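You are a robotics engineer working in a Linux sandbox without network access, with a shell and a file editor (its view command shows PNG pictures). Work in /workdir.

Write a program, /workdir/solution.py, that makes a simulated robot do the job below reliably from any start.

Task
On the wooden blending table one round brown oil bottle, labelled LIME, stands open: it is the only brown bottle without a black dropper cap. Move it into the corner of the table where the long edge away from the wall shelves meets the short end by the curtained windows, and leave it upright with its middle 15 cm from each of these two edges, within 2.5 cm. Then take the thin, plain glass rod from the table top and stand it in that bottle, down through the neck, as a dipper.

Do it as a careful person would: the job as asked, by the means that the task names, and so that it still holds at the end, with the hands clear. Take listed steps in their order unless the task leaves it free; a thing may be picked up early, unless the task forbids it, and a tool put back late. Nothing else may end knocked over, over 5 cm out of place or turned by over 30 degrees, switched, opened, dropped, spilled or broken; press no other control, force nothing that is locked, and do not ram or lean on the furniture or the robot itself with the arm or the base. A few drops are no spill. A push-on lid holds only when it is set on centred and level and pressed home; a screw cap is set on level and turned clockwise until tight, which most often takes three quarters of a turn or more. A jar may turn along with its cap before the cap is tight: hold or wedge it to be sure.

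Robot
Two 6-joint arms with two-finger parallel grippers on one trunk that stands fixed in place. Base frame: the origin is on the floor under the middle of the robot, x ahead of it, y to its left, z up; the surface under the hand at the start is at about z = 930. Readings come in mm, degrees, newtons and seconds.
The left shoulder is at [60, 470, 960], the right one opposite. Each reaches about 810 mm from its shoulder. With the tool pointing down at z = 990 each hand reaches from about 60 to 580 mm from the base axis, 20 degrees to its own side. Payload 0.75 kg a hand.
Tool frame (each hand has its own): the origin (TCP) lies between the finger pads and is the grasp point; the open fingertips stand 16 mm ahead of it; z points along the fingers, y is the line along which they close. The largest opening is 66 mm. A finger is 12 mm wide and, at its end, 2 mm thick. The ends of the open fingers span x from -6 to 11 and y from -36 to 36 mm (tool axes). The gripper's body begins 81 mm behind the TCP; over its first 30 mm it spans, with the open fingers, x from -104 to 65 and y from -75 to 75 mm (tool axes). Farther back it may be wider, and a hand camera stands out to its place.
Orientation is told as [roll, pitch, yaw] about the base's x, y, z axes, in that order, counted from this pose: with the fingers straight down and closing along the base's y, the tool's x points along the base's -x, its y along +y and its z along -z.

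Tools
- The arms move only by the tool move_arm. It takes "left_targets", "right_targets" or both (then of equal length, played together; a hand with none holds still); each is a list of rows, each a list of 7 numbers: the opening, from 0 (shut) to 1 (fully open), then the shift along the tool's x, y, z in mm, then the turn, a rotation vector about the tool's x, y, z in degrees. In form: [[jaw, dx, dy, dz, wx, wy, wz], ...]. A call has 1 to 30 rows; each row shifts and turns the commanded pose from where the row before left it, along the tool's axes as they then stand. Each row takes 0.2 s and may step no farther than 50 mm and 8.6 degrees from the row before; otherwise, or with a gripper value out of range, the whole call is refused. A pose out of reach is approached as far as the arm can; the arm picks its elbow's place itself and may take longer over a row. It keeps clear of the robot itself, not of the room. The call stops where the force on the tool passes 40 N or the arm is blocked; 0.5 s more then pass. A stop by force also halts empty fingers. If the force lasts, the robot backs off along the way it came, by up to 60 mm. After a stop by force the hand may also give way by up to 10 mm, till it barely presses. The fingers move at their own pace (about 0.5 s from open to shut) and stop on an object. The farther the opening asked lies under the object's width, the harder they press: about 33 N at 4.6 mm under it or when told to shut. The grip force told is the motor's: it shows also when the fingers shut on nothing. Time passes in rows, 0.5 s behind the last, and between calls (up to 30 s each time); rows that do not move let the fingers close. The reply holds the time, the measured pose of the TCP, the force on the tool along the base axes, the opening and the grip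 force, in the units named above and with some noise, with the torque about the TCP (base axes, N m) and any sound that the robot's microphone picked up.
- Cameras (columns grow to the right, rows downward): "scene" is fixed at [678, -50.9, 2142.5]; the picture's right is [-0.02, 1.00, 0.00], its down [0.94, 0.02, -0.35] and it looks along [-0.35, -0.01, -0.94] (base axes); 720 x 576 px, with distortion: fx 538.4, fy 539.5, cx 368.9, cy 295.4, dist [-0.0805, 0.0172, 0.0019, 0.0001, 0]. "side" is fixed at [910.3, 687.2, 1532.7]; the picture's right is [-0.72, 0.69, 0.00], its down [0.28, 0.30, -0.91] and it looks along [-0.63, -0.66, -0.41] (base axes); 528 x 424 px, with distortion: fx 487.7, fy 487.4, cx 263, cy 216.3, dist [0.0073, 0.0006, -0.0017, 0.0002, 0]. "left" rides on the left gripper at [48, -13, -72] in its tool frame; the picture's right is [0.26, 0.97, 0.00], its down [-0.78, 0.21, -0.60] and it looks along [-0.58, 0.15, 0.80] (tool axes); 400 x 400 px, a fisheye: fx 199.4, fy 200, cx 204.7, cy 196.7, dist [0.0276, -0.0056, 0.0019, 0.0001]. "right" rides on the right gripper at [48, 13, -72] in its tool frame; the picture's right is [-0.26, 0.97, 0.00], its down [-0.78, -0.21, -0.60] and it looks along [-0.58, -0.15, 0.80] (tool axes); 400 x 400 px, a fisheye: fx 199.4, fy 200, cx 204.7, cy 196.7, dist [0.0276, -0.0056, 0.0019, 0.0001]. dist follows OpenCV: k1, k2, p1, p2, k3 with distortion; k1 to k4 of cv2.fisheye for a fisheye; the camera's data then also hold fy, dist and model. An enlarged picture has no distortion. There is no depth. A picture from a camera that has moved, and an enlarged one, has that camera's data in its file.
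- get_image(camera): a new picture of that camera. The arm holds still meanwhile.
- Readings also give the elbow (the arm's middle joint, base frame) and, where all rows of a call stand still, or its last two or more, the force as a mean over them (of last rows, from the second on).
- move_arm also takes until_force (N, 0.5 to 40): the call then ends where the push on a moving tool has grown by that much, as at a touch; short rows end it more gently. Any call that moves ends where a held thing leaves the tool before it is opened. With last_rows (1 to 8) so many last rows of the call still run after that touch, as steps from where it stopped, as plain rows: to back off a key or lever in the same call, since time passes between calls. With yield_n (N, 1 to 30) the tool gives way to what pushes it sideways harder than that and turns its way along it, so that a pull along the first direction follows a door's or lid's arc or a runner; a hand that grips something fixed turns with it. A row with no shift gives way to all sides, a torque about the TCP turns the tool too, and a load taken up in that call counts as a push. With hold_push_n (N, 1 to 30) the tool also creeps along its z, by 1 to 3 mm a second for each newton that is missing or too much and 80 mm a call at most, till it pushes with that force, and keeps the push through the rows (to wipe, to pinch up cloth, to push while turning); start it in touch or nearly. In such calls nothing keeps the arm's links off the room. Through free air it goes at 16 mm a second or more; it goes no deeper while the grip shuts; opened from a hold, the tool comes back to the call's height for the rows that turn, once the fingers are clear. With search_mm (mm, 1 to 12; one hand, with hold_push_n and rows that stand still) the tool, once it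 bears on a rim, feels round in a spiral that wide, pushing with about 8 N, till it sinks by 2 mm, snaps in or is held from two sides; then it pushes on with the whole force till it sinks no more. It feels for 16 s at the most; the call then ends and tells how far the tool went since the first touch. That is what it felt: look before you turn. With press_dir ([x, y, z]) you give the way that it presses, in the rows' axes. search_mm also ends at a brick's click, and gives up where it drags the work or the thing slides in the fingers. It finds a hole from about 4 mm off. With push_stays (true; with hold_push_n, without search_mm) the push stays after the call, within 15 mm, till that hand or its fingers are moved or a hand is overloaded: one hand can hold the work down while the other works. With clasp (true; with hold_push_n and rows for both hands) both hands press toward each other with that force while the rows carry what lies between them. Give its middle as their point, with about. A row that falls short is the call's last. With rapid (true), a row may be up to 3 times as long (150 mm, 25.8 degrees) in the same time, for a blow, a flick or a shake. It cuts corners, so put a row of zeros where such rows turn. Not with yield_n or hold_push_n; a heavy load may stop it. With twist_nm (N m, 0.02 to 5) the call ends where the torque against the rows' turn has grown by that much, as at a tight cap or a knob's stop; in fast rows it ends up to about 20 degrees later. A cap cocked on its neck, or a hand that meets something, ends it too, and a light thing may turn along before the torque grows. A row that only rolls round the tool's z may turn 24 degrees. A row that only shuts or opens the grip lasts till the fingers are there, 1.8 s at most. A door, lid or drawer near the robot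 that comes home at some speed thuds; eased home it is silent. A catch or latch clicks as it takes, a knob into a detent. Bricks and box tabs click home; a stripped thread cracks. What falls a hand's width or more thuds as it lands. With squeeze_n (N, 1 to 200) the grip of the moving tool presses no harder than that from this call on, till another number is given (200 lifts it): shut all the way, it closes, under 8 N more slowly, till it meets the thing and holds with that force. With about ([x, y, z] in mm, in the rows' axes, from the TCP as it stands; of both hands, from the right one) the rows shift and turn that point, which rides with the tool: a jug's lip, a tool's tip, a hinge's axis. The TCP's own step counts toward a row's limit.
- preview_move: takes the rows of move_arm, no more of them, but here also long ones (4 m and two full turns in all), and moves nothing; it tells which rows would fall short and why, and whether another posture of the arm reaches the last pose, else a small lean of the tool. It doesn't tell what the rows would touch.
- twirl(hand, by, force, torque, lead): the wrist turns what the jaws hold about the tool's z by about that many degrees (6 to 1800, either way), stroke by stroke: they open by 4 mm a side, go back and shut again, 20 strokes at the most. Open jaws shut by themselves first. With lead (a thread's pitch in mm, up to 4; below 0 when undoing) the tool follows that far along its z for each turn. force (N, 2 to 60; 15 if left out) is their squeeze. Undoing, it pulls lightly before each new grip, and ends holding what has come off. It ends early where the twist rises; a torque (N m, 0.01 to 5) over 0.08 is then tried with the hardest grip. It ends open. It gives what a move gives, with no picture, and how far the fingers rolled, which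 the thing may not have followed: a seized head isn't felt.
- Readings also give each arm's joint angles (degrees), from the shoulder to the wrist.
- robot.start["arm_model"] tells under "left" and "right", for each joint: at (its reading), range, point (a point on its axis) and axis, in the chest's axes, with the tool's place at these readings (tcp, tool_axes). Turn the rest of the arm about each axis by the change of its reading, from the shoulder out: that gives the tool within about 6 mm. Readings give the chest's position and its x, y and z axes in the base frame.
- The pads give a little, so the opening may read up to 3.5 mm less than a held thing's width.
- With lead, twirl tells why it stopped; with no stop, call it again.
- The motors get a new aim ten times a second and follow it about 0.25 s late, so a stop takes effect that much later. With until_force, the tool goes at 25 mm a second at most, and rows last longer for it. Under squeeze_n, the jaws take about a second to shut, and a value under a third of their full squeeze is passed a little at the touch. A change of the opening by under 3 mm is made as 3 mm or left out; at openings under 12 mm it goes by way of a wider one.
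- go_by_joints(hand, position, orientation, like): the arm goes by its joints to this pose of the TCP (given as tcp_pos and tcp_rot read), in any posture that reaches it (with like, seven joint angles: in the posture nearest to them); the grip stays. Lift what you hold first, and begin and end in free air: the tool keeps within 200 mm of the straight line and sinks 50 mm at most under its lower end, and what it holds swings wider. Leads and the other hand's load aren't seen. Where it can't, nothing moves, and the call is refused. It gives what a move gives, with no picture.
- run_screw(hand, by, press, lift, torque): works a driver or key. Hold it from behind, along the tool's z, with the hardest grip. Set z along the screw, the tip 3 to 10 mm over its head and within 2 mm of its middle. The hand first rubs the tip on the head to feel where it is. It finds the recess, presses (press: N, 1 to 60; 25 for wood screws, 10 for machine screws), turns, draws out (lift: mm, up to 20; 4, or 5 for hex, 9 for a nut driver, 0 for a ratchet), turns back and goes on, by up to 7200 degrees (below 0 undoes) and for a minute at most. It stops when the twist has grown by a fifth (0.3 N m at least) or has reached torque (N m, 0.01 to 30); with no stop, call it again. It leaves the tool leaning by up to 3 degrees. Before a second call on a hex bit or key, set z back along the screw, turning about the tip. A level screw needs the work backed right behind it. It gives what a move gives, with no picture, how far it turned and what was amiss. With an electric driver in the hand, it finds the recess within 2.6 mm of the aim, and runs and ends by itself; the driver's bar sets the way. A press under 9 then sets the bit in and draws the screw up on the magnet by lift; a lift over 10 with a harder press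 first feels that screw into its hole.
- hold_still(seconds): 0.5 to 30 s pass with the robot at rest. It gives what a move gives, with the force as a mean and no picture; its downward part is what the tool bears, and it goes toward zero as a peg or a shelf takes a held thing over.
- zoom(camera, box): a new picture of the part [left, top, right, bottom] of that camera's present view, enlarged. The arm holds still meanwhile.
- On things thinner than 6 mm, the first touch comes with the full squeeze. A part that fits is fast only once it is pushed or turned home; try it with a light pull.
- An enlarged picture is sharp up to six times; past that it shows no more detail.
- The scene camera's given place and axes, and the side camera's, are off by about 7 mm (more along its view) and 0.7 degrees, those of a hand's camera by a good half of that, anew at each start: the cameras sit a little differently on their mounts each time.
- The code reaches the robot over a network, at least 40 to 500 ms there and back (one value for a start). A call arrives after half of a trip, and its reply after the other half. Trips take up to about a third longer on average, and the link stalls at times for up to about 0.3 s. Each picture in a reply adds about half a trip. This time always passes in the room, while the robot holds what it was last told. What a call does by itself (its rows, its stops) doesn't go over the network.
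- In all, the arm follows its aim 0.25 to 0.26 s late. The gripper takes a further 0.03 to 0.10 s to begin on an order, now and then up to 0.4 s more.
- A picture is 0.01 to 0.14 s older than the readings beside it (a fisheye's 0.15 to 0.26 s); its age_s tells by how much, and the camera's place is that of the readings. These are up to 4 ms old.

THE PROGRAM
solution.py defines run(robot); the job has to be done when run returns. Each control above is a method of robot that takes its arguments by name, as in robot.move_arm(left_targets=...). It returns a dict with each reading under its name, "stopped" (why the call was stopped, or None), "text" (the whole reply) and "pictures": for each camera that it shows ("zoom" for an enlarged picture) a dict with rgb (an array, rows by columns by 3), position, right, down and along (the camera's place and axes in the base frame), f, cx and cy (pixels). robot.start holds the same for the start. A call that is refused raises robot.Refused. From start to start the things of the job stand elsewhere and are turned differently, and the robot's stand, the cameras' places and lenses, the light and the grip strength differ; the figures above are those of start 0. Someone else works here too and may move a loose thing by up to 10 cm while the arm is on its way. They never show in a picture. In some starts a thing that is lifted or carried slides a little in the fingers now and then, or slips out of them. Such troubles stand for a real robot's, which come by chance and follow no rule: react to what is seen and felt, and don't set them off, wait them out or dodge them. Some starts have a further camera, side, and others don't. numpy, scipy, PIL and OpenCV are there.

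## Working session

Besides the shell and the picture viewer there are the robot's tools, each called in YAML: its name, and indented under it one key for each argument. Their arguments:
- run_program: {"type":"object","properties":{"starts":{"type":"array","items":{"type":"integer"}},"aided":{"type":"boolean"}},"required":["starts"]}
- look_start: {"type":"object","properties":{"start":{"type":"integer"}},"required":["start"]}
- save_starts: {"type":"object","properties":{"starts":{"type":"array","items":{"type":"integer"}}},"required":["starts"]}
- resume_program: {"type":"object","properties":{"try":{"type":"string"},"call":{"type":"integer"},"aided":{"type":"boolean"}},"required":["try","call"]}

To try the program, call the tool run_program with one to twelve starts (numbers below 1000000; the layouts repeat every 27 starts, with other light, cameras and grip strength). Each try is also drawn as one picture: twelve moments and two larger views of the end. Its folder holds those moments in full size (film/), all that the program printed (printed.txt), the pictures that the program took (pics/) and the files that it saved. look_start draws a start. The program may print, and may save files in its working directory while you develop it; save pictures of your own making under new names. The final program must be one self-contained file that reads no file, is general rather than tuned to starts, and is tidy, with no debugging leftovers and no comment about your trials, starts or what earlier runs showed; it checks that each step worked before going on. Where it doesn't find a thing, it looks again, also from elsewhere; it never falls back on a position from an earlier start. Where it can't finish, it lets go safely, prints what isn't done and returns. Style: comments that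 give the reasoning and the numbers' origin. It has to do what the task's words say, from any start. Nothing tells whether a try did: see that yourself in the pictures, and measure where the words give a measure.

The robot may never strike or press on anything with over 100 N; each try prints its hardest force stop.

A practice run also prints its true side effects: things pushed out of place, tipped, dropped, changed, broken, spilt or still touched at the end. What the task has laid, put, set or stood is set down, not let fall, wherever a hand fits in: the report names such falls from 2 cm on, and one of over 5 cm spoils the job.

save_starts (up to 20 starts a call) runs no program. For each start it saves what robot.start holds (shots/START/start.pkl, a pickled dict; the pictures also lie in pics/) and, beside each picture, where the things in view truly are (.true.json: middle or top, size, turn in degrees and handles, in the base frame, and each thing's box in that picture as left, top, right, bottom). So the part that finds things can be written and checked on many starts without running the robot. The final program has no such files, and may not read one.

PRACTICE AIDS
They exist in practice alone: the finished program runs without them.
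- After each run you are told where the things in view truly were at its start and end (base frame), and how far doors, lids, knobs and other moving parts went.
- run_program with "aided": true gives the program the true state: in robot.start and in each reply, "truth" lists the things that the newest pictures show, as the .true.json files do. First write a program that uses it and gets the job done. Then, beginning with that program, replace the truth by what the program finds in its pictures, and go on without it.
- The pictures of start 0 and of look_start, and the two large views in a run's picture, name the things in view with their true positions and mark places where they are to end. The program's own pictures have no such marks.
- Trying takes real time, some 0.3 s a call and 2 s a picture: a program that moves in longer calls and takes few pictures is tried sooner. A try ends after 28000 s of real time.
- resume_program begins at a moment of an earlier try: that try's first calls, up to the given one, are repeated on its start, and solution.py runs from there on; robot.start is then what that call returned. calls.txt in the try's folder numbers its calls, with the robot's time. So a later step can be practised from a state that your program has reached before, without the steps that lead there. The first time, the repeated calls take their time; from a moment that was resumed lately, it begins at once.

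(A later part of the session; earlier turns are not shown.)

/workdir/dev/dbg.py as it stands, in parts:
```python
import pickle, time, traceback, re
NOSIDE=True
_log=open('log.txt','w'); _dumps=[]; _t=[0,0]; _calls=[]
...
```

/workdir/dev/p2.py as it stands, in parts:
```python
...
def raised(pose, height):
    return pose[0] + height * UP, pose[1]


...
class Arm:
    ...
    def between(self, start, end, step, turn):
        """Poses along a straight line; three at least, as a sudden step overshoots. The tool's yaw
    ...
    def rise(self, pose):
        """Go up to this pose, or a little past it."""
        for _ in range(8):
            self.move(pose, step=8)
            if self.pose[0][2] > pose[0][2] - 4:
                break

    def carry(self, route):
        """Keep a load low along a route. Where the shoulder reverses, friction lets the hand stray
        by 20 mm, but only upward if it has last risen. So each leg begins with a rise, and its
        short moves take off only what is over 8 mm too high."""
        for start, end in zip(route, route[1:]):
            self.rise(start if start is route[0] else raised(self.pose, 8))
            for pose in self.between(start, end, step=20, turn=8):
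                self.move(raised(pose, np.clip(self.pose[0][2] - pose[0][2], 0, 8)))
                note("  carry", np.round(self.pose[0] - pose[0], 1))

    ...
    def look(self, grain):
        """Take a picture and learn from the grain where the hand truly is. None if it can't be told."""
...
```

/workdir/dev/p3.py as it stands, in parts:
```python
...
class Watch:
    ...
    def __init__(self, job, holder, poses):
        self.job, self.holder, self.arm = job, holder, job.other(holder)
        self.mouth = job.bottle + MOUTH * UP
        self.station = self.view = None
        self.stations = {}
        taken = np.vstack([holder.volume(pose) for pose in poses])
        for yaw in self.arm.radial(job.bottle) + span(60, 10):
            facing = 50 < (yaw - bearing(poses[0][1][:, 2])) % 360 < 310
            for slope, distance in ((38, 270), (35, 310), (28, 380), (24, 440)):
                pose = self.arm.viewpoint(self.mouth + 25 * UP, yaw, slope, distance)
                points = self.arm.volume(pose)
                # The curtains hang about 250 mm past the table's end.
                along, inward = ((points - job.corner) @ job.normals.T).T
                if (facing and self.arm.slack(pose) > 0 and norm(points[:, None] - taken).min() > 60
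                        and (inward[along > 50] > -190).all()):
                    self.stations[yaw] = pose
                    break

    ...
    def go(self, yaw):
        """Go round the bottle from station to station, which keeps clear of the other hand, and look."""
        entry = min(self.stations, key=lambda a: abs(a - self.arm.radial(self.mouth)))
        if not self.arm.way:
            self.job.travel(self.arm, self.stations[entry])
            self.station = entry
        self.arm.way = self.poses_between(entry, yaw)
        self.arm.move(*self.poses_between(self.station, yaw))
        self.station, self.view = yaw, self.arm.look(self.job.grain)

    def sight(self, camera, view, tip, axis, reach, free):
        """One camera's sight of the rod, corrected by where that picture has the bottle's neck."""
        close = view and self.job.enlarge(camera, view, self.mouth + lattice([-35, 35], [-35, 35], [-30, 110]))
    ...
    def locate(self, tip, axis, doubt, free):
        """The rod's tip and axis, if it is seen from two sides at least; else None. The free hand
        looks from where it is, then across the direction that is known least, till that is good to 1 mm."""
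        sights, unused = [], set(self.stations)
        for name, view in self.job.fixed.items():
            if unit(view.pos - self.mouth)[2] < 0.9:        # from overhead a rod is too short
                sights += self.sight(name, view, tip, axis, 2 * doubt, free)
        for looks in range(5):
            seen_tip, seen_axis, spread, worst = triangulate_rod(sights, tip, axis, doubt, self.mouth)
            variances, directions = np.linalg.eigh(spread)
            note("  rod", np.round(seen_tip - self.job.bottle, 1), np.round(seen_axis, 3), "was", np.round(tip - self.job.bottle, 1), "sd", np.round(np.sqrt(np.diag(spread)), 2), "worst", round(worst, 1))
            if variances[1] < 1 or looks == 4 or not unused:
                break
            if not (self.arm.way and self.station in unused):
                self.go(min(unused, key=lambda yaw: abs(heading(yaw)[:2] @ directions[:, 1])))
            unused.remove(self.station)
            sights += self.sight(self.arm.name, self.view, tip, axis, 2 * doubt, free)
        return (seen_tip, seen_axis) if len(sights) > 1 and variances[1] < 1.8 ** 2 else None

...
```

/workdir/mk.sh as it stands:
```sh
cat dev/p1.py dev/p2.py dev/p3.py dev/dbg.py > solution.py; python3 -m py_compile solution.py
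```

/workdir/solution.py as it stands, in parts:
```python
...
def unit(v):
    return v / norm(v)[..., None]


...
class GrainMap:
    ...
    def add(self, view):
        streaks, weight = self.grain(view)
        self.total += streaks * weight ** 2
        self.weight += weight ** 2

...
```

```bash
cd /workdir && cp -r dev dev_bak2 && python3 - <<'E'
import re
p=open('dev/p3.py').read()
p=p.replace("""        self.station = self.view = None
        self.stations = {}
""","""        self.station = self.view = None
        self.stations = {}
        self.blind = set()      # stations with too little of the table in view to tell their place
""")
p=p.replace("""        self.station, self.view = yaw, self.arm.look(self.job.grain)
""","""        self.station, self.view = yaw, self.arm.look(self.job.grain)
        if self.view is None:
            self.blind.add(yaw)
""")
p=p.replace("sights, unused = [], set(self.stations)\n","sights, unused = [], set(self.stations) - self.blind\n")
p=p.replace("unit(view.pos - self.mouth)[2] < 0.9: ","unit(view.pos - self.mouth)[2] < 0.8: ")
p=p.replace("for looks in range(5):","for looks in range(6):").replace("looks == 4","looks == 5")
open('dev/p3.py','w').write(p)
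p=open('dev/p2.py').read()
p=p.replace("self.between(start, end, step=20, turn=8)","self.between(start, end, step=12, turn=5)")
p=p.replace("self.rise(start if start is route[0] else raised(self.pose, 8))","self.rise(raised(start, 4) if start is route[0] else raised(self.pose, 8))")
open('dev/p2.py','w').write(p)
p=open('dev/dbg.py').read().replace("NOSIDE=True","NOSIDE=False")
open('dev/dbg.py','w').write(p)
E
diff -r dev dev_bak2 | grep -v "^Only" ; sh mk.sh && python3 -m py_compile solution.py && echo ok
```

```text
diff -r dev/dbg.py dev_bak2/dbg.py
4c4
< NOSIDE=False
---
> NOSIDE=True
diff -r dev/p2.py dev_bak2/p2.py
154,155c154,155
<             self.rise(raised(start, 4) if start is route[0] else raised(self.pose, 8))
<             for pose in self.between(start, end, step=12, turn=5):
---
>             self.rise(start if start is route[0] else raised(self.pose, 8))
>             for pose in self.between(start, end, step=20, turn=8):
diff -r dev/p3.py dev_bak2/p3.py
526d525
<         self.blind = set()      # stations with too little of the table in view to tell their place
553,554d551
<         if self.view is None:
<             self.blind.add(yaw)
572c569
<         sights, unused = [], set(self.stations) - self.blind
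---
>         sights, unused = [], set(self.stations)
574c571
<             if unit(view.pos - self.mouth)[2] < 0.8:        # from overhead a rod is too short
---
>             if unit(view.pos - self.mouth)[2] < 0.9:        # from overhead a rod is too short
576c573
<         for looks in range(6):
---
>         for looks in range(5):
580c577
<             if variances[1] < 1 or looks == 5 or not unused:
---
>             if variances[1] < 1 or looks == 4 or not unused:
ok
```

run_program:
  starts: [2721,2722,2723,2724,2725,2726,5400,5401,5403,5404,8109,8112]

```text
start 2721: the program ran to its end; ended at 206 s after 139 calls; force stops 0; side effects: none; picture: runs/016_start2721/film.png
truly, at the start (base frame, mm): dropper bottle middle [436.0, -54.0, 977.0], turned -85.0 degrees; blending table left end top [360.0, -250.0, 930.0], turned -90.0 degrees; glass rod middle [340.0, -150.0, 933.0], turned -90.0 degrees; dropper cap middle [420.0, -350.0, 985.0], turned -90.0 degrees; dropper cap middle [562.0, -393.0, 1004.0], turned -43.0 degrees; dropper cap middle [576.0, -455.0, 1004.0], turned 167.0 degrees; dropper cap middle [568.0, -344.0, 1004.0], turned -133.0 degrees; dropper bottle middle [562.0, -393.0, 977.0], turned -43.0 degrees; dropper bottle middle [576.0, -455.0, 977.0], turned 167.0 degrees; dropper cap middle [568.0, -291.0, 1004.0], turned 72.0 degrees; dropper bottle middle [568.0, -344.0, 977.0], turned -133.0 degrees; dropper bottle middle [568.0, -291.0, 977.0], turned 72.0 degrees; dropper cap middle [623.0, -252.0, 1004.0], turned 142.0 degrees; dropper bottle middle [666.0, -450.0, 994.0], turned 146.0 degrees; dropper bottle middle [666.0, -501.0, 994.0], turned -145.0 degrees; dropper cap middle [527.0, -149.0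, 1004.0], turned -126.0 degrees
truly, at the end (base frame, mm): dropper bottle middle [383.0, 154.0, 977.0], turned -75.0 degrees; blending table left end top [360.0, -250.0, 930.0], turned -90.0 degrees; glass rod middle [385.0, 152.0, 1014.0], turned -56.0 degrees; dropper cap middle [420.0, -350.0, 985.0], turned -90.0 degrees; dropper cap middle [562.0, -393.0, 1004.0], turned -43.0 degrees; dropper cap middle [576.0, -455.0, 1004.0], turned 167.0 degrees; dropper cap middle [568.0, -344.0, 1004.0], turned -133.0 degrees; dropper bottle middle [562.0, -393.0, 977.0], turned -43.0 degrees; dropper bottle middle [576.0, -455.0, 977.0], turned 167.0 degrees; dropper cap middle [568.0, -291.0, 1004.0], turned 72.0 degrees; dropper bottle middle [568.0, -344.0, 977.0], turned -133.0 degrees; dropper bottle middle [568.0, -291.0, 977.0], turned 72.0 degrees

start 2722: the program ran to its end; ended at 238 s after 144 calls; force stops 0; side effects: none; picture: runs/016_start2722/film.png
truly, at the start (base frame, mm): dropper bottle middle [505.0, -157.0, 977.0], turned -76.0 degrees; blending table left end top [410.0, -300.0, 930.0], turned -90.0 degrees; glass rod middle [390.0, -200.0, 933.0], turned -90.0 degrees; dropper cap middle [577.0, -200.0, 1004.0], turned -126.0 degrees; dropper cap middle [470.0, -400.0, 985.0], turned -90.0 degrees; dropper bottle middle [577.0, -200.0, 977.0], turned -126.0 degrees; dropper cap middle [625.0, -105.0, 1004.0], turned -73.0 degrees; dropper cap middle [618.0, -341.0, 1004.0], turned 72.0 degrees; dropper bottle middle [625.0, -105.0, 977.0], turned -73.0 degrees; dropper cap middle [618.0, -394.0, 1004.0], turned -133.0 degrees; dropper bottle middle [618.0, -341.0, 977.0], turned 72.0 degrees; dropper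 cap middle [672.0, -303.0, 1004.0], turned 142.0 degrees; dropper cap middle [612.0, -444.0, 1004.0], turned -43.0 degrees; dropper bottle middle [672.0, -210.0, 994.0], turned 35.0 degrees; dropper bottle middle [618.0, -394.0, 977.0], turned -133.0 degrees; dropper cap middle [700.0, -115.0, 1004.0], turned -168.0 degrees
truly, at the end (base frame, mm): dropper bottle middle [433.0, 100.0, 977.0], turned -43.0 degrees; blending table left end top [410.0, -300.0, 930.0], turned -90.0 degrees; glass rod middle [431.0, 101.0, 1014.0], turned -16.0 degrees; dropper cap middle [470.0, -400.0, 985.0], turned -90.0 degrees; dropper cap middle [612.0, -444.0, 1004.0], turned -43.0 degrees; dropper cap middle [618.0, -394.0, 1004.0], turned -133.0 degrees; dropper cap middle [626.0, -505.0, 1004.0], turned 167.0 degrees; dropper bottle middle [612.0, -444.0, 977.0], turned -43.0 degrees; dropper cap middle [618.0, -341.0, 1004.0], turned 72.0 degrees; dropper bottle middle [618.0, -394.0, 977.0], turned -133.0 degrees; dropper bottle middle [626.0, -505.0, 977.0], turned 167.0 degrees

start 2723: the program ran to its end; ended at 310 s after 178 calls; force stops 0; side effects: none; picture: runs/016_start2723/film.png
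truly, at the start (base frame, mm): dropper bottle middle [441.0, -87.0, 977.0], turned -176.0 degrees; blending table left end top [360.0, -250.0, 930.0], turned -90.0 degrees; glass rod middle [340.0, -150.0, 933.0], turned -90.0 degrees; dropper cap middle [420.0, -350.0, 985.0], turned -90.0 degrees; dropper cap middle [562.0, -393.0, 1004.0], turned -43.0 degrees; dropper cap middle [576.0, -455.0, 1004.0], turned 167.0 degrees; dropper cap middle [568.0, -344.0, 1004.0], turned -133.0 degrees; dropper bottle middle [562.0, -393.0, 977.0], turned -43.0 degrees; dropper bottle middle [576.0, -455.0, 977.0], turned 167.0 degrees; dropper cap middle [568.0, -291.0, 1004.0], turned 72.0 degrees; dropper bottle middle [568.0, -344.0, 977.0], turned -133.0 degrees; dropper bottle middle [568.0, -291.0, 977.0], turned 72.0 degrees; dropper bottle middle [666.0, -450.0, 994.0], turned 146.0 degrees; dropper bottle middle [666.0, -501.0, 994.0], turned -145.0 degrees; dropper cap middle [623.0, -252.0, 1004.0], turned 142.0 degrees; dropper cap middle [680.0, -563.0, 1004.0], turned 162.0 degrees
truly, at the end (base frame, mm): dropper bottle middle [379.0, 153.0, 977.0], turned -137.0 degrees; blending table left end top [360.0, -250.0, 930.0], turned -90.0 degrees; glass rod middle [379.0, 153.0, 1014.0], turned -39.0 degrees; dropper cap middle [420.0, -350.0, 985.0], turned -90.0 degrees; dropper cap middle [562.0, -393.0, 1004.0], turned -43.0 degrees; dropper cap middle [576.0, -455.0, 1004.0], turned 167.0 degrees; dropper cap middle [568.0, -344.0, 1004.0], turned -133.0 degrees; dropper bottle middle [562.0, -393.0, 977.0], turned -43.0 degrees; dropper bottle middle [576.0, -455.0, 977.0], turned 167.0 degrees; dropper cap middle [568.0, -291.0, 1004.0], turned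 72.0 degrees; dropper bottle middle [568.0, -344.0, 977.0], turned -133.0 degrees; dropper bottle middle [568.0, -291.0, 977.0], turned 72.0 degrees

start 2724: the program ran to its end; ended at 296 s after 170 calls; force stops 0; side effects: none; picture: runs/016_start2724/film.png
truly, at the start (base frame, mm): dropper bottle middle [441.0, -78.0, 977.0], turned -156.0 degrees; blending table left end top [360.0, -250.0, 930.0], turned -90.0 degrees; glass rod middle [340.0, -150.0, 933.0], turned -90.0 degrees; dropper cap middle [420.0, -350.0, 985.0], turned -90.0 degrees; dropper cap middle [562.0, -393.0, 1004.0], turned -43.0 degrees; dropper cap middle [576.0, -455.0, 1004.0], turned 167.0 degrees; dropper cap middle [568.0, -344.0, 1004.0], turned -133.0 degrees; dropper bottle middle [562.0, -393.0, 977.0], turned -43.0 degrees; dropper bottle middle [576.0, -455.0, 977.0], turned 167.0 degrees; dropper cap middle [568.0, -291.0, 1004.0], turned 72.0 degrees; dropper bottle middle [568.0, -344.0, 977.0], turned -133.0 degrees; dropper bottle middle [568.0, -291.0, 977.0], turned 72.0 degrees; dropper cap middle [623.0, -252.0, 1004.0], turned 142.0 degrees; dropper bottle middle [666.0, -450.0, 994.0], turned 146.0 degrees; dropper bottle middle [666.0, -501.0, 994.0], turned -145.0 degrees; dropper cap middle [527.0, -149.0, 1004.0], turned -126.0 degrees
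truly, at the end (base frame, mm): dropper bottle middle [380.0, 150.0, 977.0], turned -128.0 degrees; blending table left end top [360.0, -250.0, 930.0], turned -90.0 degrees; glass rod middle [379.0, 147.0, 1014.0], turned -54.0 degrees; dropper cap middle [420.0, -350.0, 985.0], turned -90.0 degrees; dropper cap middle [562.0, -393.0, 1004.0], turned -43.0 degrees; dropper cap middle [576.0, -455.0, 1004.0], turned 167.0 degrees; dropper cap middle [568.0, -344.0, 1004.0], turned -133.0 degrees; dropper bottle middle [562.0, -393.0, 977.0], turned -43.0 degrees; dropper bottle middle [576.0, -455.0, 977.0], turned 167.0 degrees; dropper cap middle [568.0, -291.0, 1004.0], turned 72.0 degrees; dropper bottle middle [568.0, -344.0, 977.0], turned -133.0 degrees; dropper bottle middle [568.0, -291.0, 977.0], turned 72.0 degrees

start 2725: the program ran to its end; ended at 260 s after 152 calls; force stops 0; side effects: none; picture: runs/016_start2725/film.png
truly, at the start (base frame, mm): dropper bottle middle [485.0, -25.0, 977.0], turned -8.0 degrees; blending table left end top [360.0, -250.0, 930.0], turned -90.0 degrees; glass rod middle [340.0, -150.0, 933.0], turned -90.0 degrees; dropper cap middle [420.0, -350.0, 985.0], turned -90.0 degrees; dropper cap middle [562.0, -393.0, 1004.0], turned -43.0 degrees; dropper cap middle [576.0, -455.0, 1004.0], turned 167.0 degrees; dropper cap middle [568.0, -344.0, 1004.0], turned -133.0 degrees; dropper bottle middle [562.0, -393.0, 977.0], turned -43.0 degrees; dropper bottle middle [576.0, -455.0, 977.0], turned 167.0 degrees; dropper cap middle [568.0, -291.0, 1004.0], turned 72.0 degrees; dropper bottle middle [568.0, -344.0, 977.0], turned -133.0 degrees; dropper bottle middle [568.0, -291.0, 977.0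], turned 72.0 degrees; dropper bottle middle [666.0, -450.0, 994.0], turned 146.0 degrees; dropper bottle middle [666.0, -501.0, 994.0], turned -145.0 degrees; dropper cap middle [623.0, -252.0, 1004.0], turned 142.0 degrees; dropper cap middle [680.0, -563.0, 1004.0], turned 162.0 degrees
truly, at the end (base frame, mm): dropper bottle middle [380.0, 146.0, 977.0], turned 13.0 degrees; blending table left end top [360.0, -250.0, 930.0], turned -90.0 degrees; glass rod middle [380.0, 146.0, 1014.0], turned -9.0 degrees; dropper cap middle [420.0, -350.0, 985.0], turned -90.0 degrees; dropper cap middle [562.0, -393.0, 1004.0], turned -43.0 degrees; dropper cap middle [576.0, -455.0, 1004.0], turned 167.0 degrees; dropper cap middle [568.0, -344.0, 1004.0], turned -133.0 degrees; dropper bottle middle [562.0, -393.0, 977.0], turned -43.0 degrees; dropper bottle middle [576.0, -455.0, 977.0], turned 167.0 degrees; dropper cap middle [568.0, -291.0, 1004.0], turned 72.0 degrees; dropper bottle middle [568.0, -344.0, 977.0], turned -133.0 degrees; dropper bottle middle [568.0, -291.0, 977.0], turned 72.0 degrees

start 2726: the program ran to its end; ended at 289 s after 157 calls; force stops 0; side effects: none; picture: runs/016_start2726/film.png
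truly, at the start (base frame, mm): dropper bottle middle [438.0, -187.0, 977.0], turned -71.0 degrees; blending table left end top [360.0, -250.0, 930.0], turned -90.0 degrees; glass rod middle [340.0, -150.0, 933.0], turned -90.0 degrees; dropper cap middle [420.0, -350.0, 985.0], turned -90.0 degrees; dropper cap middle [527.0, -150.0, 1004.0], turned -126.0 degrees; dropper bottle middle [527.0, -150.0, 977.0], turned -126.0 degrees; dropper cap middle [568.0, -291.0, 1004.0], turned 72.0 degrees; dropper cap middle [575.0, -55.0, 1004.0], turned -73.0 degrees; dropper cap middle [568.0, -344.0, 1004.0], turned -133.0 degrees; dropper bottle middle [568.0, -291.0, 977.0], turned 72.0 degrees; dropper cap middle [622.0, -253.0, 1004.0], turned 142.0 degrees; dropper cap middle [562.0, -394.0, 1004.0], turned -43.0 degrees; dropper bottle middle [575.0, -55.0, 977.0], turned -73.0 degrees; dropper bottle middle [568.0, -344.0, 977.0], turned -133.0 degrees; dropper bottle middle [622.0, -160.0, 994.0], turned 35.0 degrees; dropper bottle middle [622.0, -253.0, 977.0], turned 142.0 degrees
truly, at the end (base frame, mm): dropper bottle middle [388.0, 148.0, 977.0], turned -29.0 degrees; blending table left end top [360.0, -250.0, 930.0], turned -90.0 degrees; glass rod middle [389.0, 149.0, 1014.0], turned -38.0 degrees; dropper cap middle [420.0, -350.0, 985.0], turned -90.0 degrees; dropper cap middle [562.0, -394.0, 1004.0], turned -43.0 degrees; dropper cap middle [576.0, -455.0, 1004.0], turned 167.0 degrees; dropper cap middle [568.0, -344.0, 1004.0], turned -133.0 degrees; dropper bottle middle [562.0, -394.0, 977.0], turned -43.0 degrees; dropper bottle middle [576.0, -455.0, 977.0], turned 167.0 degrees; dropper cap middle [568.0, -291.0, 1004.0], turned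 72.0 degrees; dropper bottle middle [568.0, -344.0, 977.0], turned -133.0 degrees; dropper bottle middle [568.0, -291.0, 977.0], turned 72.0 degrees

start 5400: the program ran to its end; ended at 330 s after 208 calls; force stops 0; side effects: none; picture: runs/016_start5400/film.png
truly, at the start (base frame, mm): dropper bottle middle [469.0, -37.0, 977.0], turned -71.0 degrees; blending table left end top [360.0, -250.0, 930.0], turned -90.0 degrees; glass rod middle [340.0, -150.0, 933.0], turned -90.0 degrees; dropper cap middle [420.0, -350.0, 985.0], turned -90.0 degrees; dropper cap middle [562.0, -393.0, 1004.0], turned -43.0 degrees; dropper cap middle [576.0, -455.0, 1004.0], turned 167.0 degrees; dropper cap middle [568.0, -344.0, 1004.0], turned -133.0 degrees; dropper bottle middle [562.0, -393.0, 977.0], turned -43.0 degrees; dropper bottle middle [576.0, -455.0, 977.0], turned 167.0 degrees; dropper cap middle [568.0, -291.0, 1004.0], turned 72.0 degrees; dropper bottle middle [568.0, -344.0, 977.0], turned -133.0 degrees; dropper bottle middle [568.0, -291.0, 977.0], turned 72.0 degrees; dropper bottle middle [666.0, -450.0, 994.0], turned 146.0 degrees; dropper cap middle [623.0, -252.0, 1004.0], turned 142.0 degrees; dropper bottle middle [666.0, -501.0, 994.0], turned -145.0 degrees; dropper cap middle [680.0, -563.0, 1004.0], turned 162.0 degrees
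truly, at the end (base frame, mm): dropper bottle middle [379.0, 142.0, 977.0], turned -67.0 degrees; blending table left end top [360.0, -250.0, 930.0], turned -90.0 degrees; glass rod middle [377.0, 144.0, 1014.0], turned -57.0 degrees; dropper cap middle [420.0, -350.0, 985.0], turned -90.0 degrees; dropper cap middle [562.0, -393.0, 1004.0], turned -43.0 degrees; dropper cap middle [576.0, -455.0, 1004.0], turned 167.0 degrees; dropper cap middle [568.0, -344.0, 1004.0], turned -133.0 degrees; dropper bottle middle [562.0, -393.0, 977.0], turned -43.0 degrees; dropper bottle middle [576.0, -455.0, 977.0], turned 167.0 degrees; dropper cap middle [568.0, -291.0, 1004.0], turned 72.0 degrees; dropper bottle middle [568.0, -344.0, 977.0], turned -133.0 degrees; dropper bottle middle [568.0, -291.0, 977.0], turned 72.0 degrees

start 5401: the program ran to its end; ended at 362 s after 189 calls; force stops 0; side effects: none; picture: runs/016_start5401/film.png
truly, at the start (base frame, mm): dropper bottle middle [480.0, -53.0, 977.0], turned 168.0 degrees; blending table left end top [360.0, -250.0, 930.0], turned -90.0 degrees; glass rod middle [340.0, -150.0, 933.0], turned -90.0 degrees; dropper cap middle [420.0, -350.0, 985.0], turned -90.0 degrees; dropper cap middle [562.0, -393.0, 1004.0], turned -43.0 degrees; dropper cap middle [576.0, -455.0, 1004.0], turned 167.0 degrees; dropper cap middle [568.0, -344.0, 1004.0], turned -133.0 degrees; dropper bottle middle [562.0, -393.0, 977.0], turned -43.0 degrees; dropper bottle middle [576.0, -455.0, 977.0], turned 167.0 degrees; dropper cap middle [568.0, -291.0, 1004.0], turned 72.0 degrees; dropper bottle middle [568.0, -344.0, 977.0], turned -133.0 degrees; dropper bottle middle [568.0, -291.0, 977.0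], turned 72.0 degrees; dropper bottle middle [666.0, -450.0, 994.0], turned 146.0 degrees; dropper bottle middle [666.0, -501.0, 994.0], turned -145.0 degrees; dropper cap middle [623.0, -252.0, 1004.0], turned 142.0 degrees; dropper cap middle [680.0, -563.0, 1004.0], turned 162.0 degrees
truly, at the end (base frame, mm): dropper bottle middle [389.0, 141.0, 977.0], turned -173.0 degrees; blending table left end top [360.0, -250.0, 930.0], turned -90.0 degrees; glass rod middle [389.0, 142.0, 1014.0], turned -45.0 degrees; dropper cap middle [420.0, -350.0, 985.0], turned -90.0 degrees; dropper cap middle [562.0, -393.0, 1004.0], turned -43.0 degrees; dropper cap middle [576.0, -455.0, 1004.0], turned 167.0 degrees; dropper cap middle [568.0, -344.0, 1004.0], turned -133.0 degrees; dropper bottle middle [562.0, -393.0, 977.0], turned -43.0 degrees; dropper bottle middle [576.0, -455.0, 977.0], turned 167.0 degrees; dropper cap middle [568.0, -291.0, 1004.0], turned 72.0 degrees; dropper bottle middle [568.0, -344.0, 977.0], turned -133.0 degrees; dropper bottle middle [568.0, -291.0, 977.0], turned 72.0 degrees
Trouble: the rod does not lie where it was seen

start 5403: the program ran to its end; ended at 217 s after 144 calls; force stops 0; side effects: none; picture: runs/016_start5403/film.png
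truly, at the start (base frame, mm): dropper bottle middle [425.0, -39.0, 977.0], turned -87.0 degrees; blending table left end top [360.0, -250.0, 930.0], turned -90.0 degrees; glass rod middle [340.0, -150.0, 933.0], turned -90.0 degrees; dropper cap middle [420.0, -350.0, 985.0], turned -90.0 degrees; dropper cap middle [562.0, -393.0, 1004.0], turned -43.0 degrees; dropper cap middle [576.0, -455.0, 1004.0], turned 167.0 degrees; dropper cap middle [568.0, -344.0, 1004.0], turned -133.0 degrees; dropper bottle middle [562.0, -393.0, 977.0], turned -43.0 degrees; dropper bottle middle [576.0, -455.0, 977.0], turned 167.0 degrees; dropper cap middle [568.0, -291.0, 1004.0], turned 72.0 degrees; dropper bottle middle [568.0, -344.0, 977.0], turned -133.0 degrees; dropper bottle middle [568.0, -291.0, 977.0], turned 72.0 degrees; dropper bottle middle [666.0, -450.0, 994.0], turned 146.0 degrees; dropper cap middle [623.0, -252.0, 1004.0], turned 142.0 degrees; dropper bottle middle [666.0, -501.0, 994.0], turned -145.0 degrees; dropper cap middle [680.0, -563.0, 1004.0], turned 162.0 degrees
truly, at the end (base frame, mm): dropper bottle middle [387.0, 143.0, 977.0], turned -95.0 degrees; blending table left end top [360.0, -250.0, 930.0], turned -90.0 degrees; glass rod middle [386.0, 143.0, 1014.0], turned -50.0 degrees; dropper cap middle [420.0, -350.0, 985.0], turned -90.0 degrees; dropper cap middle [562.0, -393.0, 1004.0], turned -43.0 degrees; dropper cap middle [576.0, -455.0, 1004.0], turned 167.0 degrees; dropper cap middle [568.0, -344.0, 1004.0], turned -133.0 degrees; dropper bottle middle [562.0, -393.0, 977.0], turned -43.0 degrees; dropper bottle middle [576.0, -455.0, 977.0], turned 167.0 degrees; dropper cap middle [568.0, -291.0, 1004.0], turned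 72.0 degrees; dropper bottle middle [568.0, -344.0, 977.0], turned -133.0 degrees; dropper bottle middle [568.0, -291.0, 977.0], turned 72.0 degrees

start 5404: the program ran to its end; ended at 278 s after 184 calls; force stops 0; side effects: none; picture: runs/016_start5404/film.png
truly, at the start (base frame, mm): dropper bottle middle [557.0, -144.0, 977.0], turned 81.0 degrees; blending table left end top [460.0, -250.0, 930.0], turned -90.0 degrees; glass rod middle [440.0, -150.0, 933.0], turned -90.0 degrees; dropper cap middle [520.0, -350.0, 985.0], turned -90.0 degrees; dropper cap middle [627.0, -150.0, 1004.0], turned -126.0 degrees; dropper bottle middle [627.0, -150.0, 977.0], turned -126.0 degrees
truly, at the end (base frame, mm): dropper bottle middle [490.0, 143.0, 977.0], turned 126.0 degrees; blending table left end top [460.0, -250.0, 930.0], turned -90.0 degrees; glass rod middle [491.0, 143.0, 1014.0], turned -50.0 degrees; dropper cap middle [520.0, -350.0, 985.0], turned -90.0 degrees

start 8109: the program ran to its end; ended at 432 s after 246 calls; force stops 0; side effects: none; picture: runs/016_start8109/film.png
truly, at the start (base frame, mm): dropper bottle middle [457.0, 38.0, 977.0], turned 86.0 degrees; blending table left end top [410.0, -100.0, 930.0], turned -90.0 degrees; glass rod middle [390.0, 0.0, 933.0], turned -90.0 degrees; dropper cap middle [470.0, -200.0, 985.0], turned -90.0 degrees; dropper cap middle [626.0, -305.0, 1004.0], turned 167.0 degrees; dropper cap middle [625.0, 95.0, 1004.0], turned -73.0 degrees; dropper cap middle [577.0, 1.0, 1004.0], turned -126.0 degrees; dropper cap middle [612.0, -243.0, 1004.0], turned -43.0 degrees; dropper bottle middle [626.0, -305.0, 977.0], turned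 167.0 degrees; dropper bottle middle [612.0, -243.0, 977.0], turned -43.0 degrees; dropper bottle middle [625.0, 95.0, 977.0], turned -73.0 degrees; dropper bottle middle [577.0, 1.0, 977.0], turned -126.0 degrees; dropper cap middle [684.0, 238.0, 1004.0], turned -123.0 degrees; dropper cap middle [618.0, -194.0, 1004.0], turned -133.0 degrees
truly, at the end (base frame, mm): dropper bottle middle [432.0, 295.0, 977.0], turned 109.0 degrees; blending table left end top [410.0, -100.0, 930.0], turned -90.0 degrees; glass rod middle [434.0, 296.0, 1014.0], turned -82.0 degrees; dropper cap middle [470.0, -200.0, 985.0], turned -90.0 degrees
Trouble: the rod does not lie where it was seen

start 8112: the program ran to its end; ended at 300 s after 171 calls; force stops 0; side effects: none; picture: runs/016_start8112/film.png
truly, at the start (base frame, mm): dropper bottle middle [449.0, 4.0, 977.0], turned -2.0 degrees; blending table left end top [360.0, -250.0, 930.0], turned -90.0 degrees; glass rod middle [340.0, -150.0, 933.0], turned -90.0 degrees; dropper cap middle [420.0, -350.0, 985.0], turned -90.0 degrees; dropper cap middle [562.0, -393.0, 1004.0], turned -43.0 degrees; dropper cap middle [576.0, -455.0, 1004.0], turned 167.0 degrees; dropper cap middle [568.0, -344.0, 1004.0], turned -133.0 degrees; dropper bottle middle [562.0, -393.0, 977.0], turned -43.0 degrees; dropper bottle middle [576.0, -455.0, 977.0], turned 167.0 degrees; dropper cap middle [568.0, -291.0, 1004.0], turned 72.0 degrees; dropper bottle middle [568.0, -344.0, 977.0], turned -133.0 degrees; dropper bottle middle [568.0, -291.0, 977.0], turned 72.0 degrees; dropper bottle middle [666.0, -450.0, 994.0], turned 146.0 degrees; dropper bottle middle [666.0, -501.0, 994.0], turned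 -145.0 degrees; dropper cap middle [623.0, -252.0, 1004.0], turned 142.0 degrees; dropper cap middle [680.0, -563.0, 1004.0], turned 162.0 degrees
truly, at the end (base frame, mm): dropper bottle middle [381.0, 153.0, 977.0], turned 35.0 degrees; blending table left end top [360.0, -250.0, 930.0], turned -90.0 degrees; glass rod middle [381.0, 153.0, 1014.0], turned 90.0 degrees; dropper cap middle [420.0, -350.0, 985.0], turned -90.0 degrees; dropper cap middle [562.0, -393.0, 1004.0], turned -43.0 degrees; dropper cap middle [576.0, -455.0, 1004.0], turned 167.0 degrees; dropper cap middle [568.0, -344.0, 1004.0], turned -133.0 degrees; dropper bottle middle [562.0, -393.0, 977.0], turned -43.0 degrees; dropper bottle middle [576.0, -455.0, 977.0], turned 167.0 degrees; dropper cap middle [568.0, -291.0, 1004.0], turned 72.0 degrees; dropper bottle middle [568.0, -344.0, 977.0], turned -133.0 degrees; dropper bottle middle [568.0, -291.0, 977.0], turned 72.0 degrees
Trouble: the rod does not lie where it was seen
```

```bash
cd /workdir && python3 brief.py 016 | cut -c1-260
```

```text
== 016_start2721 205.2 #139 real 420 side
   101.1 #63   look failed left
    l22.9 cz (5.1, 9.5) worst 0.4 none 0 / 12 lat 2.5 dz [-4, -1, 1, 0, 0, 0] end [ 2.4 -0.6 1.5] 0 [1. 1.3 5.7] ['3.4']
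== 016_start2722 237.2 #144 real 488 side
    r23.3 cz (6.2, 16.4) worst 0.5 none 0 / 12 lat 2.6 dz [-7, -2, 0, 0, 0, 0] end [ 0.4 -0.4 -0.3] 0 [3.3 3.2 6.1] ['2.0']
== 016_start2723 309.4 #178 real 636 side
    l23.3 cz (-10.9, 9.2) worst 0.8 none 5 / 18 lat 1.8 dz [-3, -1, -2, 0, 0, -4] end [ 0.7 -0.6 1.9] 0 [1.1 3.2 6. ] ['0.8']
== 016_start2724 296.2 #170 real 576 side
    l23.3 cz (-10.2, 9.0) worst 0.3 none 0 / 12 lat 1.9 dz [-1, 1, 0, 0, 0, 0] end [-1.5 -1.1 0.8] 0 [-0.5 0.3 6.5] ['2.7']
== 016_start2725 259.9 #152 real 532 side
    l22.9 cz (7.4, 9.7) worst 0.2 none 0 / 12 lat 2.3 dz [-8, 0, 0, 0, 0, 0] end [ 0.7 -1. 0.6] 0 [-1.9 0.6 6.3] ['0.7']
== 016_start2726 287.2 #157 real 587 side
    r21.5 cz (5.2, 15.6) worst 0.5 none 0 / 12 lat 2.6 dz [3, 3, -1, 0, 0, 0] end [ 0.5 -0.7 2.2] 16 [ 2.5 2.7 10.1] ['1.7']
== 016_start5400 330.0 #208 real 696 side
   287.6 #193    >> right hand out of reach, approached as far as the arm can: row 1 (row 1: the arm can't take that pose from this posture; short by 0.0 mm and 3.0 degrees)
    l23.3 cz (-13.4, 9.5) worst 1.6 none 7 / 23 lat 1.7 dz [0, -2, 0, 6, -3, 0, 0, 0] end [-0.5 0.2 2.1] 20 [-1.6 0.3 10.7] ['2.9']
== 016_start5401 361.8 #189 real 714 side
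   151.7 #85 TROUBLE the rod does not lie where it was seen
    l23.3 cz (-15.2, 9.8) worst 1.4 none 0 / 15 lat 2.0 dz [11, -2, 2, 0, 0, -4] end [ 0. -0.3 -0.3] 0 [0.6 3.1 5.4] ['1.6']
== 016_start5403 216.6 #144 real 463 side
    l24.2 cz (-5.0, 7.5) worst 0.3 none 0 / 12 lat 2.3 dz [-9, -2, -1, 0, 0, 0] end [-0.2 0. 2.1] 20 [-1. 2.2 12.2] ['1.0']
== 016_start5404 277.5 #184 real 615 side
    r23.8 l24.2 cz (-10.4, 20.1) worst 0.3 none 0 / 12 lat 1.3 dz [-2, 0, 0, 0, 0, 0] end [0.2 0.3 0.7] 0 [6. 8.5 5.3] ['0.9']
== 016_start8109 432.3 #246 real 849 side
   137.6 #82    >> left hand out of reach, approached as far as the arm can: row 1 (row 1: the arm can't take that pose from this posture; short by 0.0 mm and 5.0 degrees)
   141.1 #85 pass rod left 0.0 35 [390.  90. 930.] -15.0
   205.3 #129 TROUBLE the rod does not lie where it was seen
    l24.3 cz (-11.3, 7.6) worst 1.5 none 0 / 12 lat 1.6 dz [6, 0, 1, 0, 0, 0] end [0.5 0.9 1.1] 0 [0.2 1.4 7.7] ['1.8']
== 016_start8112 299.3 #171 real 607 side
   142.5 #81 TROUBLE the rod does not lie where it was seen
    l23.3 cz (6.4, 9.8) worst 0.3 none 0 / 12 lat 2.5 dz [-7, -2, -1, 0, 0, 0] end [-0.4 -0.3 1.9] 4 [1. 4.1 8.2] ['0.9']
```

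View /workdir/runs/016_start2723/film.png

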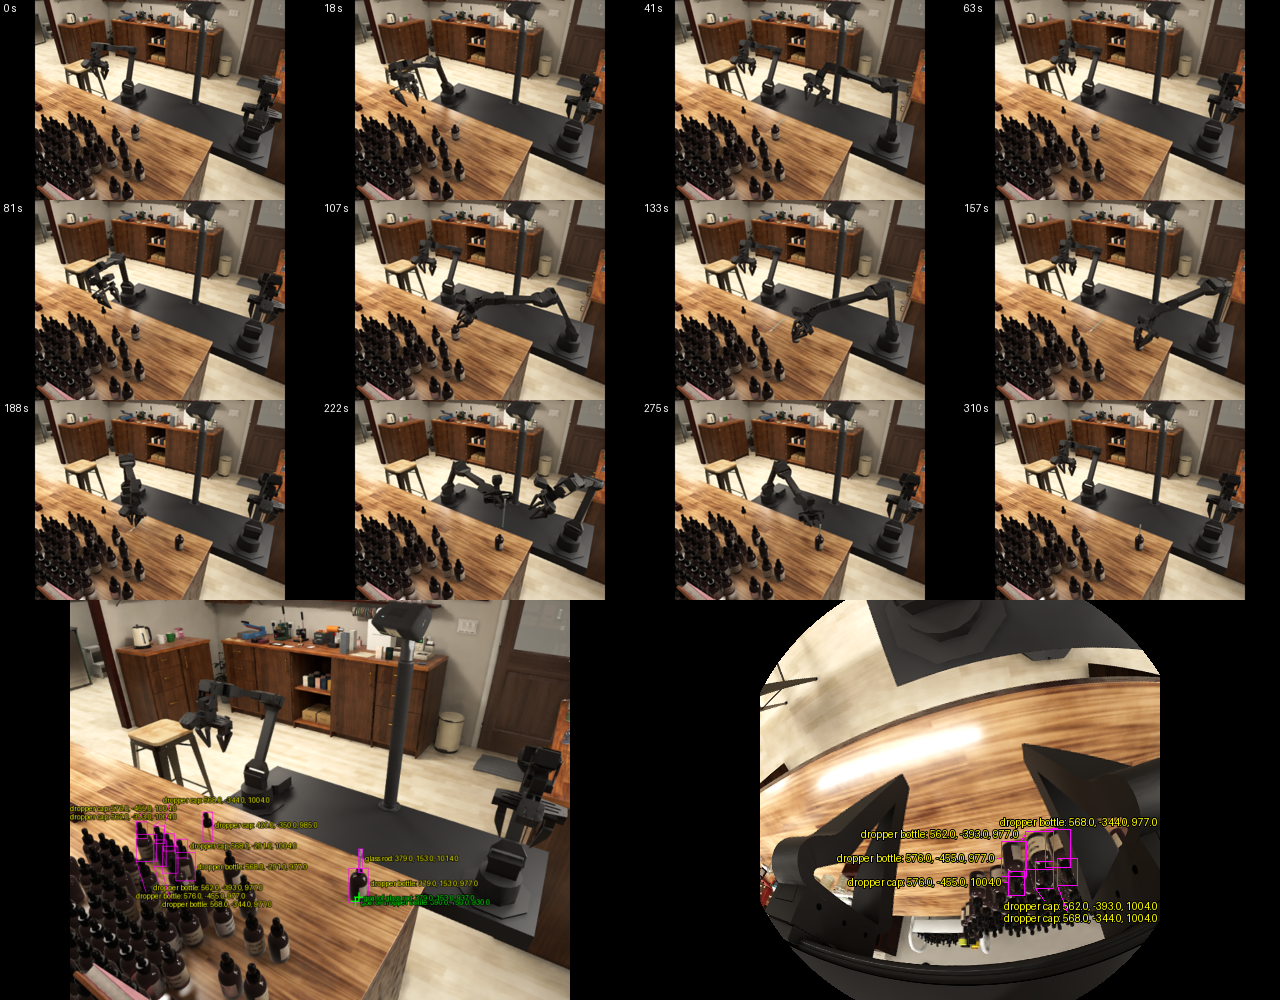

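```bash
cd /workdir && for s in 5401 5400 2724; do echo == $s; grep -E "carry|gripped|placed|route" $(ls -d runs/016*_start$s)/log.txt | cut -c1-110 | head -9; done; for s in 5400 2723; do echo == $s; grep -E "sight|neck|  rod \[" $(ls -d runs/016*_start$s)/log.txt | cut -c1-140 | head -32; done
```

```text
== 5401
  57.8 #30 carry left merit 23.3 tilt 45 -35.78239232236404 -14.190179197766653 [486. -52. 930.] to [397.6 141
  80.4 #39 route 53.7 [array([490., -55., 994.]), array([400., 141., 994.])]
  82.7 #40 gripped 41.4 [ 1.  -0.9  0.6]
  87.0 #43   carry [  1.1  -1.9 -15.2]
  88.5 #44   carry [-0.8  0.4 -1.2]
  89.9 #45   carry [ 1.  -0.1  0.7]
  91.3 #46   carry [0.7 0.2 1.6]
  92.8 #47   carry [-1.  -0.3  1.6]
  94.2 #48   carry [-0.1  0.6  2.5]
== 5400
  51.0 #30 carry left merit 23.3 tilt 45 -22.346001779986395 -17.34578642170279 [457.2 -44.8 930. ] to [369.3 
  71.0 #39 route 72.9 [array([462., -47., 992.]), array([371., 134., 992.])]
  73.1 #40 gripped 41.8 [ 1.5 -0.4  0.5]
  76.7 #43   carry [  1.   -2.  -13.4]
  78.0 #44   carry [-1.2 -0.4  0.7]
  79.2 #45   carry [-1.5 -2.6  1.7]
  80.4 #46   carry [-0.5  1.1  2.2]
  81.6 #47   carry [ 1.1 -0.1  3.2]
  82.9 #48   carry [ 0.2 -0.   3.3]
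== 2724
  78.7 #40 carry left merit 23.3 tilt 45 -39.57894160027278 -14.46442216110131 [450.4 -79.2 930. ] to [392.3 1
 109.9 #52 route 74.5 [array([455., -82., 992.]), array([394., 143., 992.])]
 112.0 #53 gripped 41.3 [ 0.8 -2.3  1.7]
 117.2 #57   carry [  0.   -2.3 -10.2]
 118.5 #58   carry [0.8 0.  1.1]
 119.8 #59   carry [0.5 0.9 0.1]
 121.1 #60   carry [-0.5 -0.1  1.6]
 122.4 #61   carry [-0.5 -1.5  2.6]
 123.7 #62   carry [-0.4 -0.3  2.6]
== 5400
 157.7 #101    neck [-1.5  0.8 -2.3] 0.71
 157.7 #101   sight side None
 157.7 #101   rod [ -3.9  -3.9 141. ] [-0.02 -0.02  1.  ] was [ -3.9  -3.9 141. ] sd [14. 14.] worst 0.0
 168.1 #106    neck [-0.7  0.9 -1.4] 0.99
 168.1 #106   sight left (0.82, True)
 168.1 #106   rod [ -3.7  -8.5 143. ] [-0.01  0.02  1.  ] was [ -3.9  -3.9 141. ] sd [12.56  2.13] worst 0.0
 177.6 #111    neck [-1.2  0.4 -0.3] 1.2
 177.6 #111   sight left (0.89, True)
 177.6 #111   rod [  0.9  -9.2 140.7] [-0.03  0.02  1.  ] was [ -3.9  -3.9 141. ] sd [0.6 0.6] worst 0.1
 182.1 #115    neck [-1.6  0.7 -2.7] 0.73
 182.1 #115   sight side None
 182.1 #115   rod [  0.8   1.2 123.4] [-0.01 -0.01  1.  ] was [  0.8   1.2 123.4] sd [5. 5.] worst 0.0
 182.1 #116    neck [-1.5  0.7 -0.6] 1.17
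 182.1 #116   sight left (0.92, True)
 182.1 #116   rod [ -1.1   1.1 123.8] [ 0.   -0.01  1.  ] was [  0.8   1.2 123.4] sd [0.77 4.02] worst 0.1
 191.2 #121    neck [-1.1  1.  -2.1] 0.98
 191.2 #121   sight left (0.86, True)
 191.2 #121   rod [ -1.3  -0.3 121.4] [ 0. -0.  1.] was [  0.8   1.2 123.4] sd [0.56 0.56] worst 0.8
 196.9 #126    neck [-1.6  0.7 -2.7] 0.74
 196.9 #126   sight side None
 196.9 #126   rod [  1.6   0.1 101.3] [-0.01 -0.    1.  ] was [  1.6   0.1 101.3] sd [3. 3.] worst 0.0
 196.9 #127    neck [-1.3  1.4 -2.4] 0.96
 196.9 #127   sight left (0.88, True)
 196.9 #127   rod [  2.3   0.2 102.3] [-0.01 -0.01  1.  ] was [  1.6   0.1 101.3] sd [2.65 0.64] worst 0.2
 205.9 #132    neck [-1.1  0.9 -0.9] 1.13
 205.9 #132   sight left (0.93, True)
 205.9 #132   rod [  3.2   0.1 101.4] [-0.02 -0.01  1.  ] was [  1.6   0.1 101.3] sd [0.52 0.52] worst 0.5
 210.4 #136    neck [-1.6  0.7 -2.7] 0.72
 210.4 #136   sight side None
 210.4 #136   rod [ -1.1   1.2 122.2] [0. 0. 1.] was [ -1.1   1.2 122.2] sd [5. 5.] worst 0.0
 210.4 #137    neck [-1.5  0.7 -0.6] 1.17
 210.4 #137   sight left (0.92, True)
== 2723
 213.0 #118    neck [-1.   0.9  0.6] 1.19
 213.0 #118   sight scene (0.74, True)
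 213.0 #119    neck [-0.3 -0.3 -1.5] 0.64
 213.0 #119   sight side None
 213.0 #119   rod [ -9.5   9.3 147. ] [-0.03  0.    1.  ] was [ -5.3  -3.6 148.8] sd [9.81 4.45] worst 0.0
 223.1 #124    neck [-1.2 -0.2 -0.3] 1.26
 223.1 #124   sight left (0.87, True)
 223.1 #124   rod [-10.7   8.8 146.1] [-0.03  0.01  1.  ] was [ -5.3  -3.6 148.8] sd [0.57 0.61] worst 0.1
 229.6 #129    neck [-1.   0.9  0.6] 1.21
 229.6 #129   sight scene (0.73, True)
 229.6 #130    neck [-0.3 -0.3 -1.5] 0.64
 229.6 #130   sight side None
 229.6 #130   rod [  1.2  -1.4 116.7] [-0.    0.02  1.  ] was [  1.3  -0.7 116.2] sd [3.49 1.73] worst 0.0
 229.6 #131    neck [-1.9  0.4 -1.2] 1.24
 229.6 #131   sight left (0.92, True)
 229.6 #131   rod [ -0.6  -2.3 115.5] [0.01 0.02 1.  ] was [  1.3  -0.7 116.2] sd [0.55 0.58] worst 0.2
 240.5 #139    neck [-1.   0.9  0.6] 1.2
 240.5 #139   sight scene (0.75, True)
 240.5 #140    neck [-0.3 -0.3 -1.5] 0.65
 240.5 #140   sight side None
 240.5 #140   rod [  0.9   0.7 103.6] [-0. -0.  1.] was [ -0.2   0.6 104.7] sd [2.18 1.12] worst 0.3
 240.5 #141    neck [-2.5  0.7 -1.8] 1.27
 240.5 #141   sight left (0.94, True)
 240.5 #141   rod [  0.    0.4 102.7] [-0. -0.  1.] was [ -0.2   0.6 104.7] sd [0.5  0.53] worst 0.2
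 247.3 #146    neck [-1.   0.9  0.6] 1.13
 247.3 #146   sight scene (0.78, False)
 247.3 #147    neck [ -3.   -1.7 -11.5] 0.35
 247.3 #147   sight side no neck None
 247.3 #147   rod [-0.1  0.2 74.1] [-0.  0.  1.] was [-0.2  0.4 74.1] sd [2.31 1.17] worst 0.0
 247.3 #148    neck [-2.4  0.4 -1.5] 1.17
 247.3 #148   sight left (0.94, False)
 247.3 #148   rod [-0.3  0.1 74.1] [-0.  0.  1.] was [-0.2  0.4 74.1] sd [0.49 0.51] worst 0.0
```

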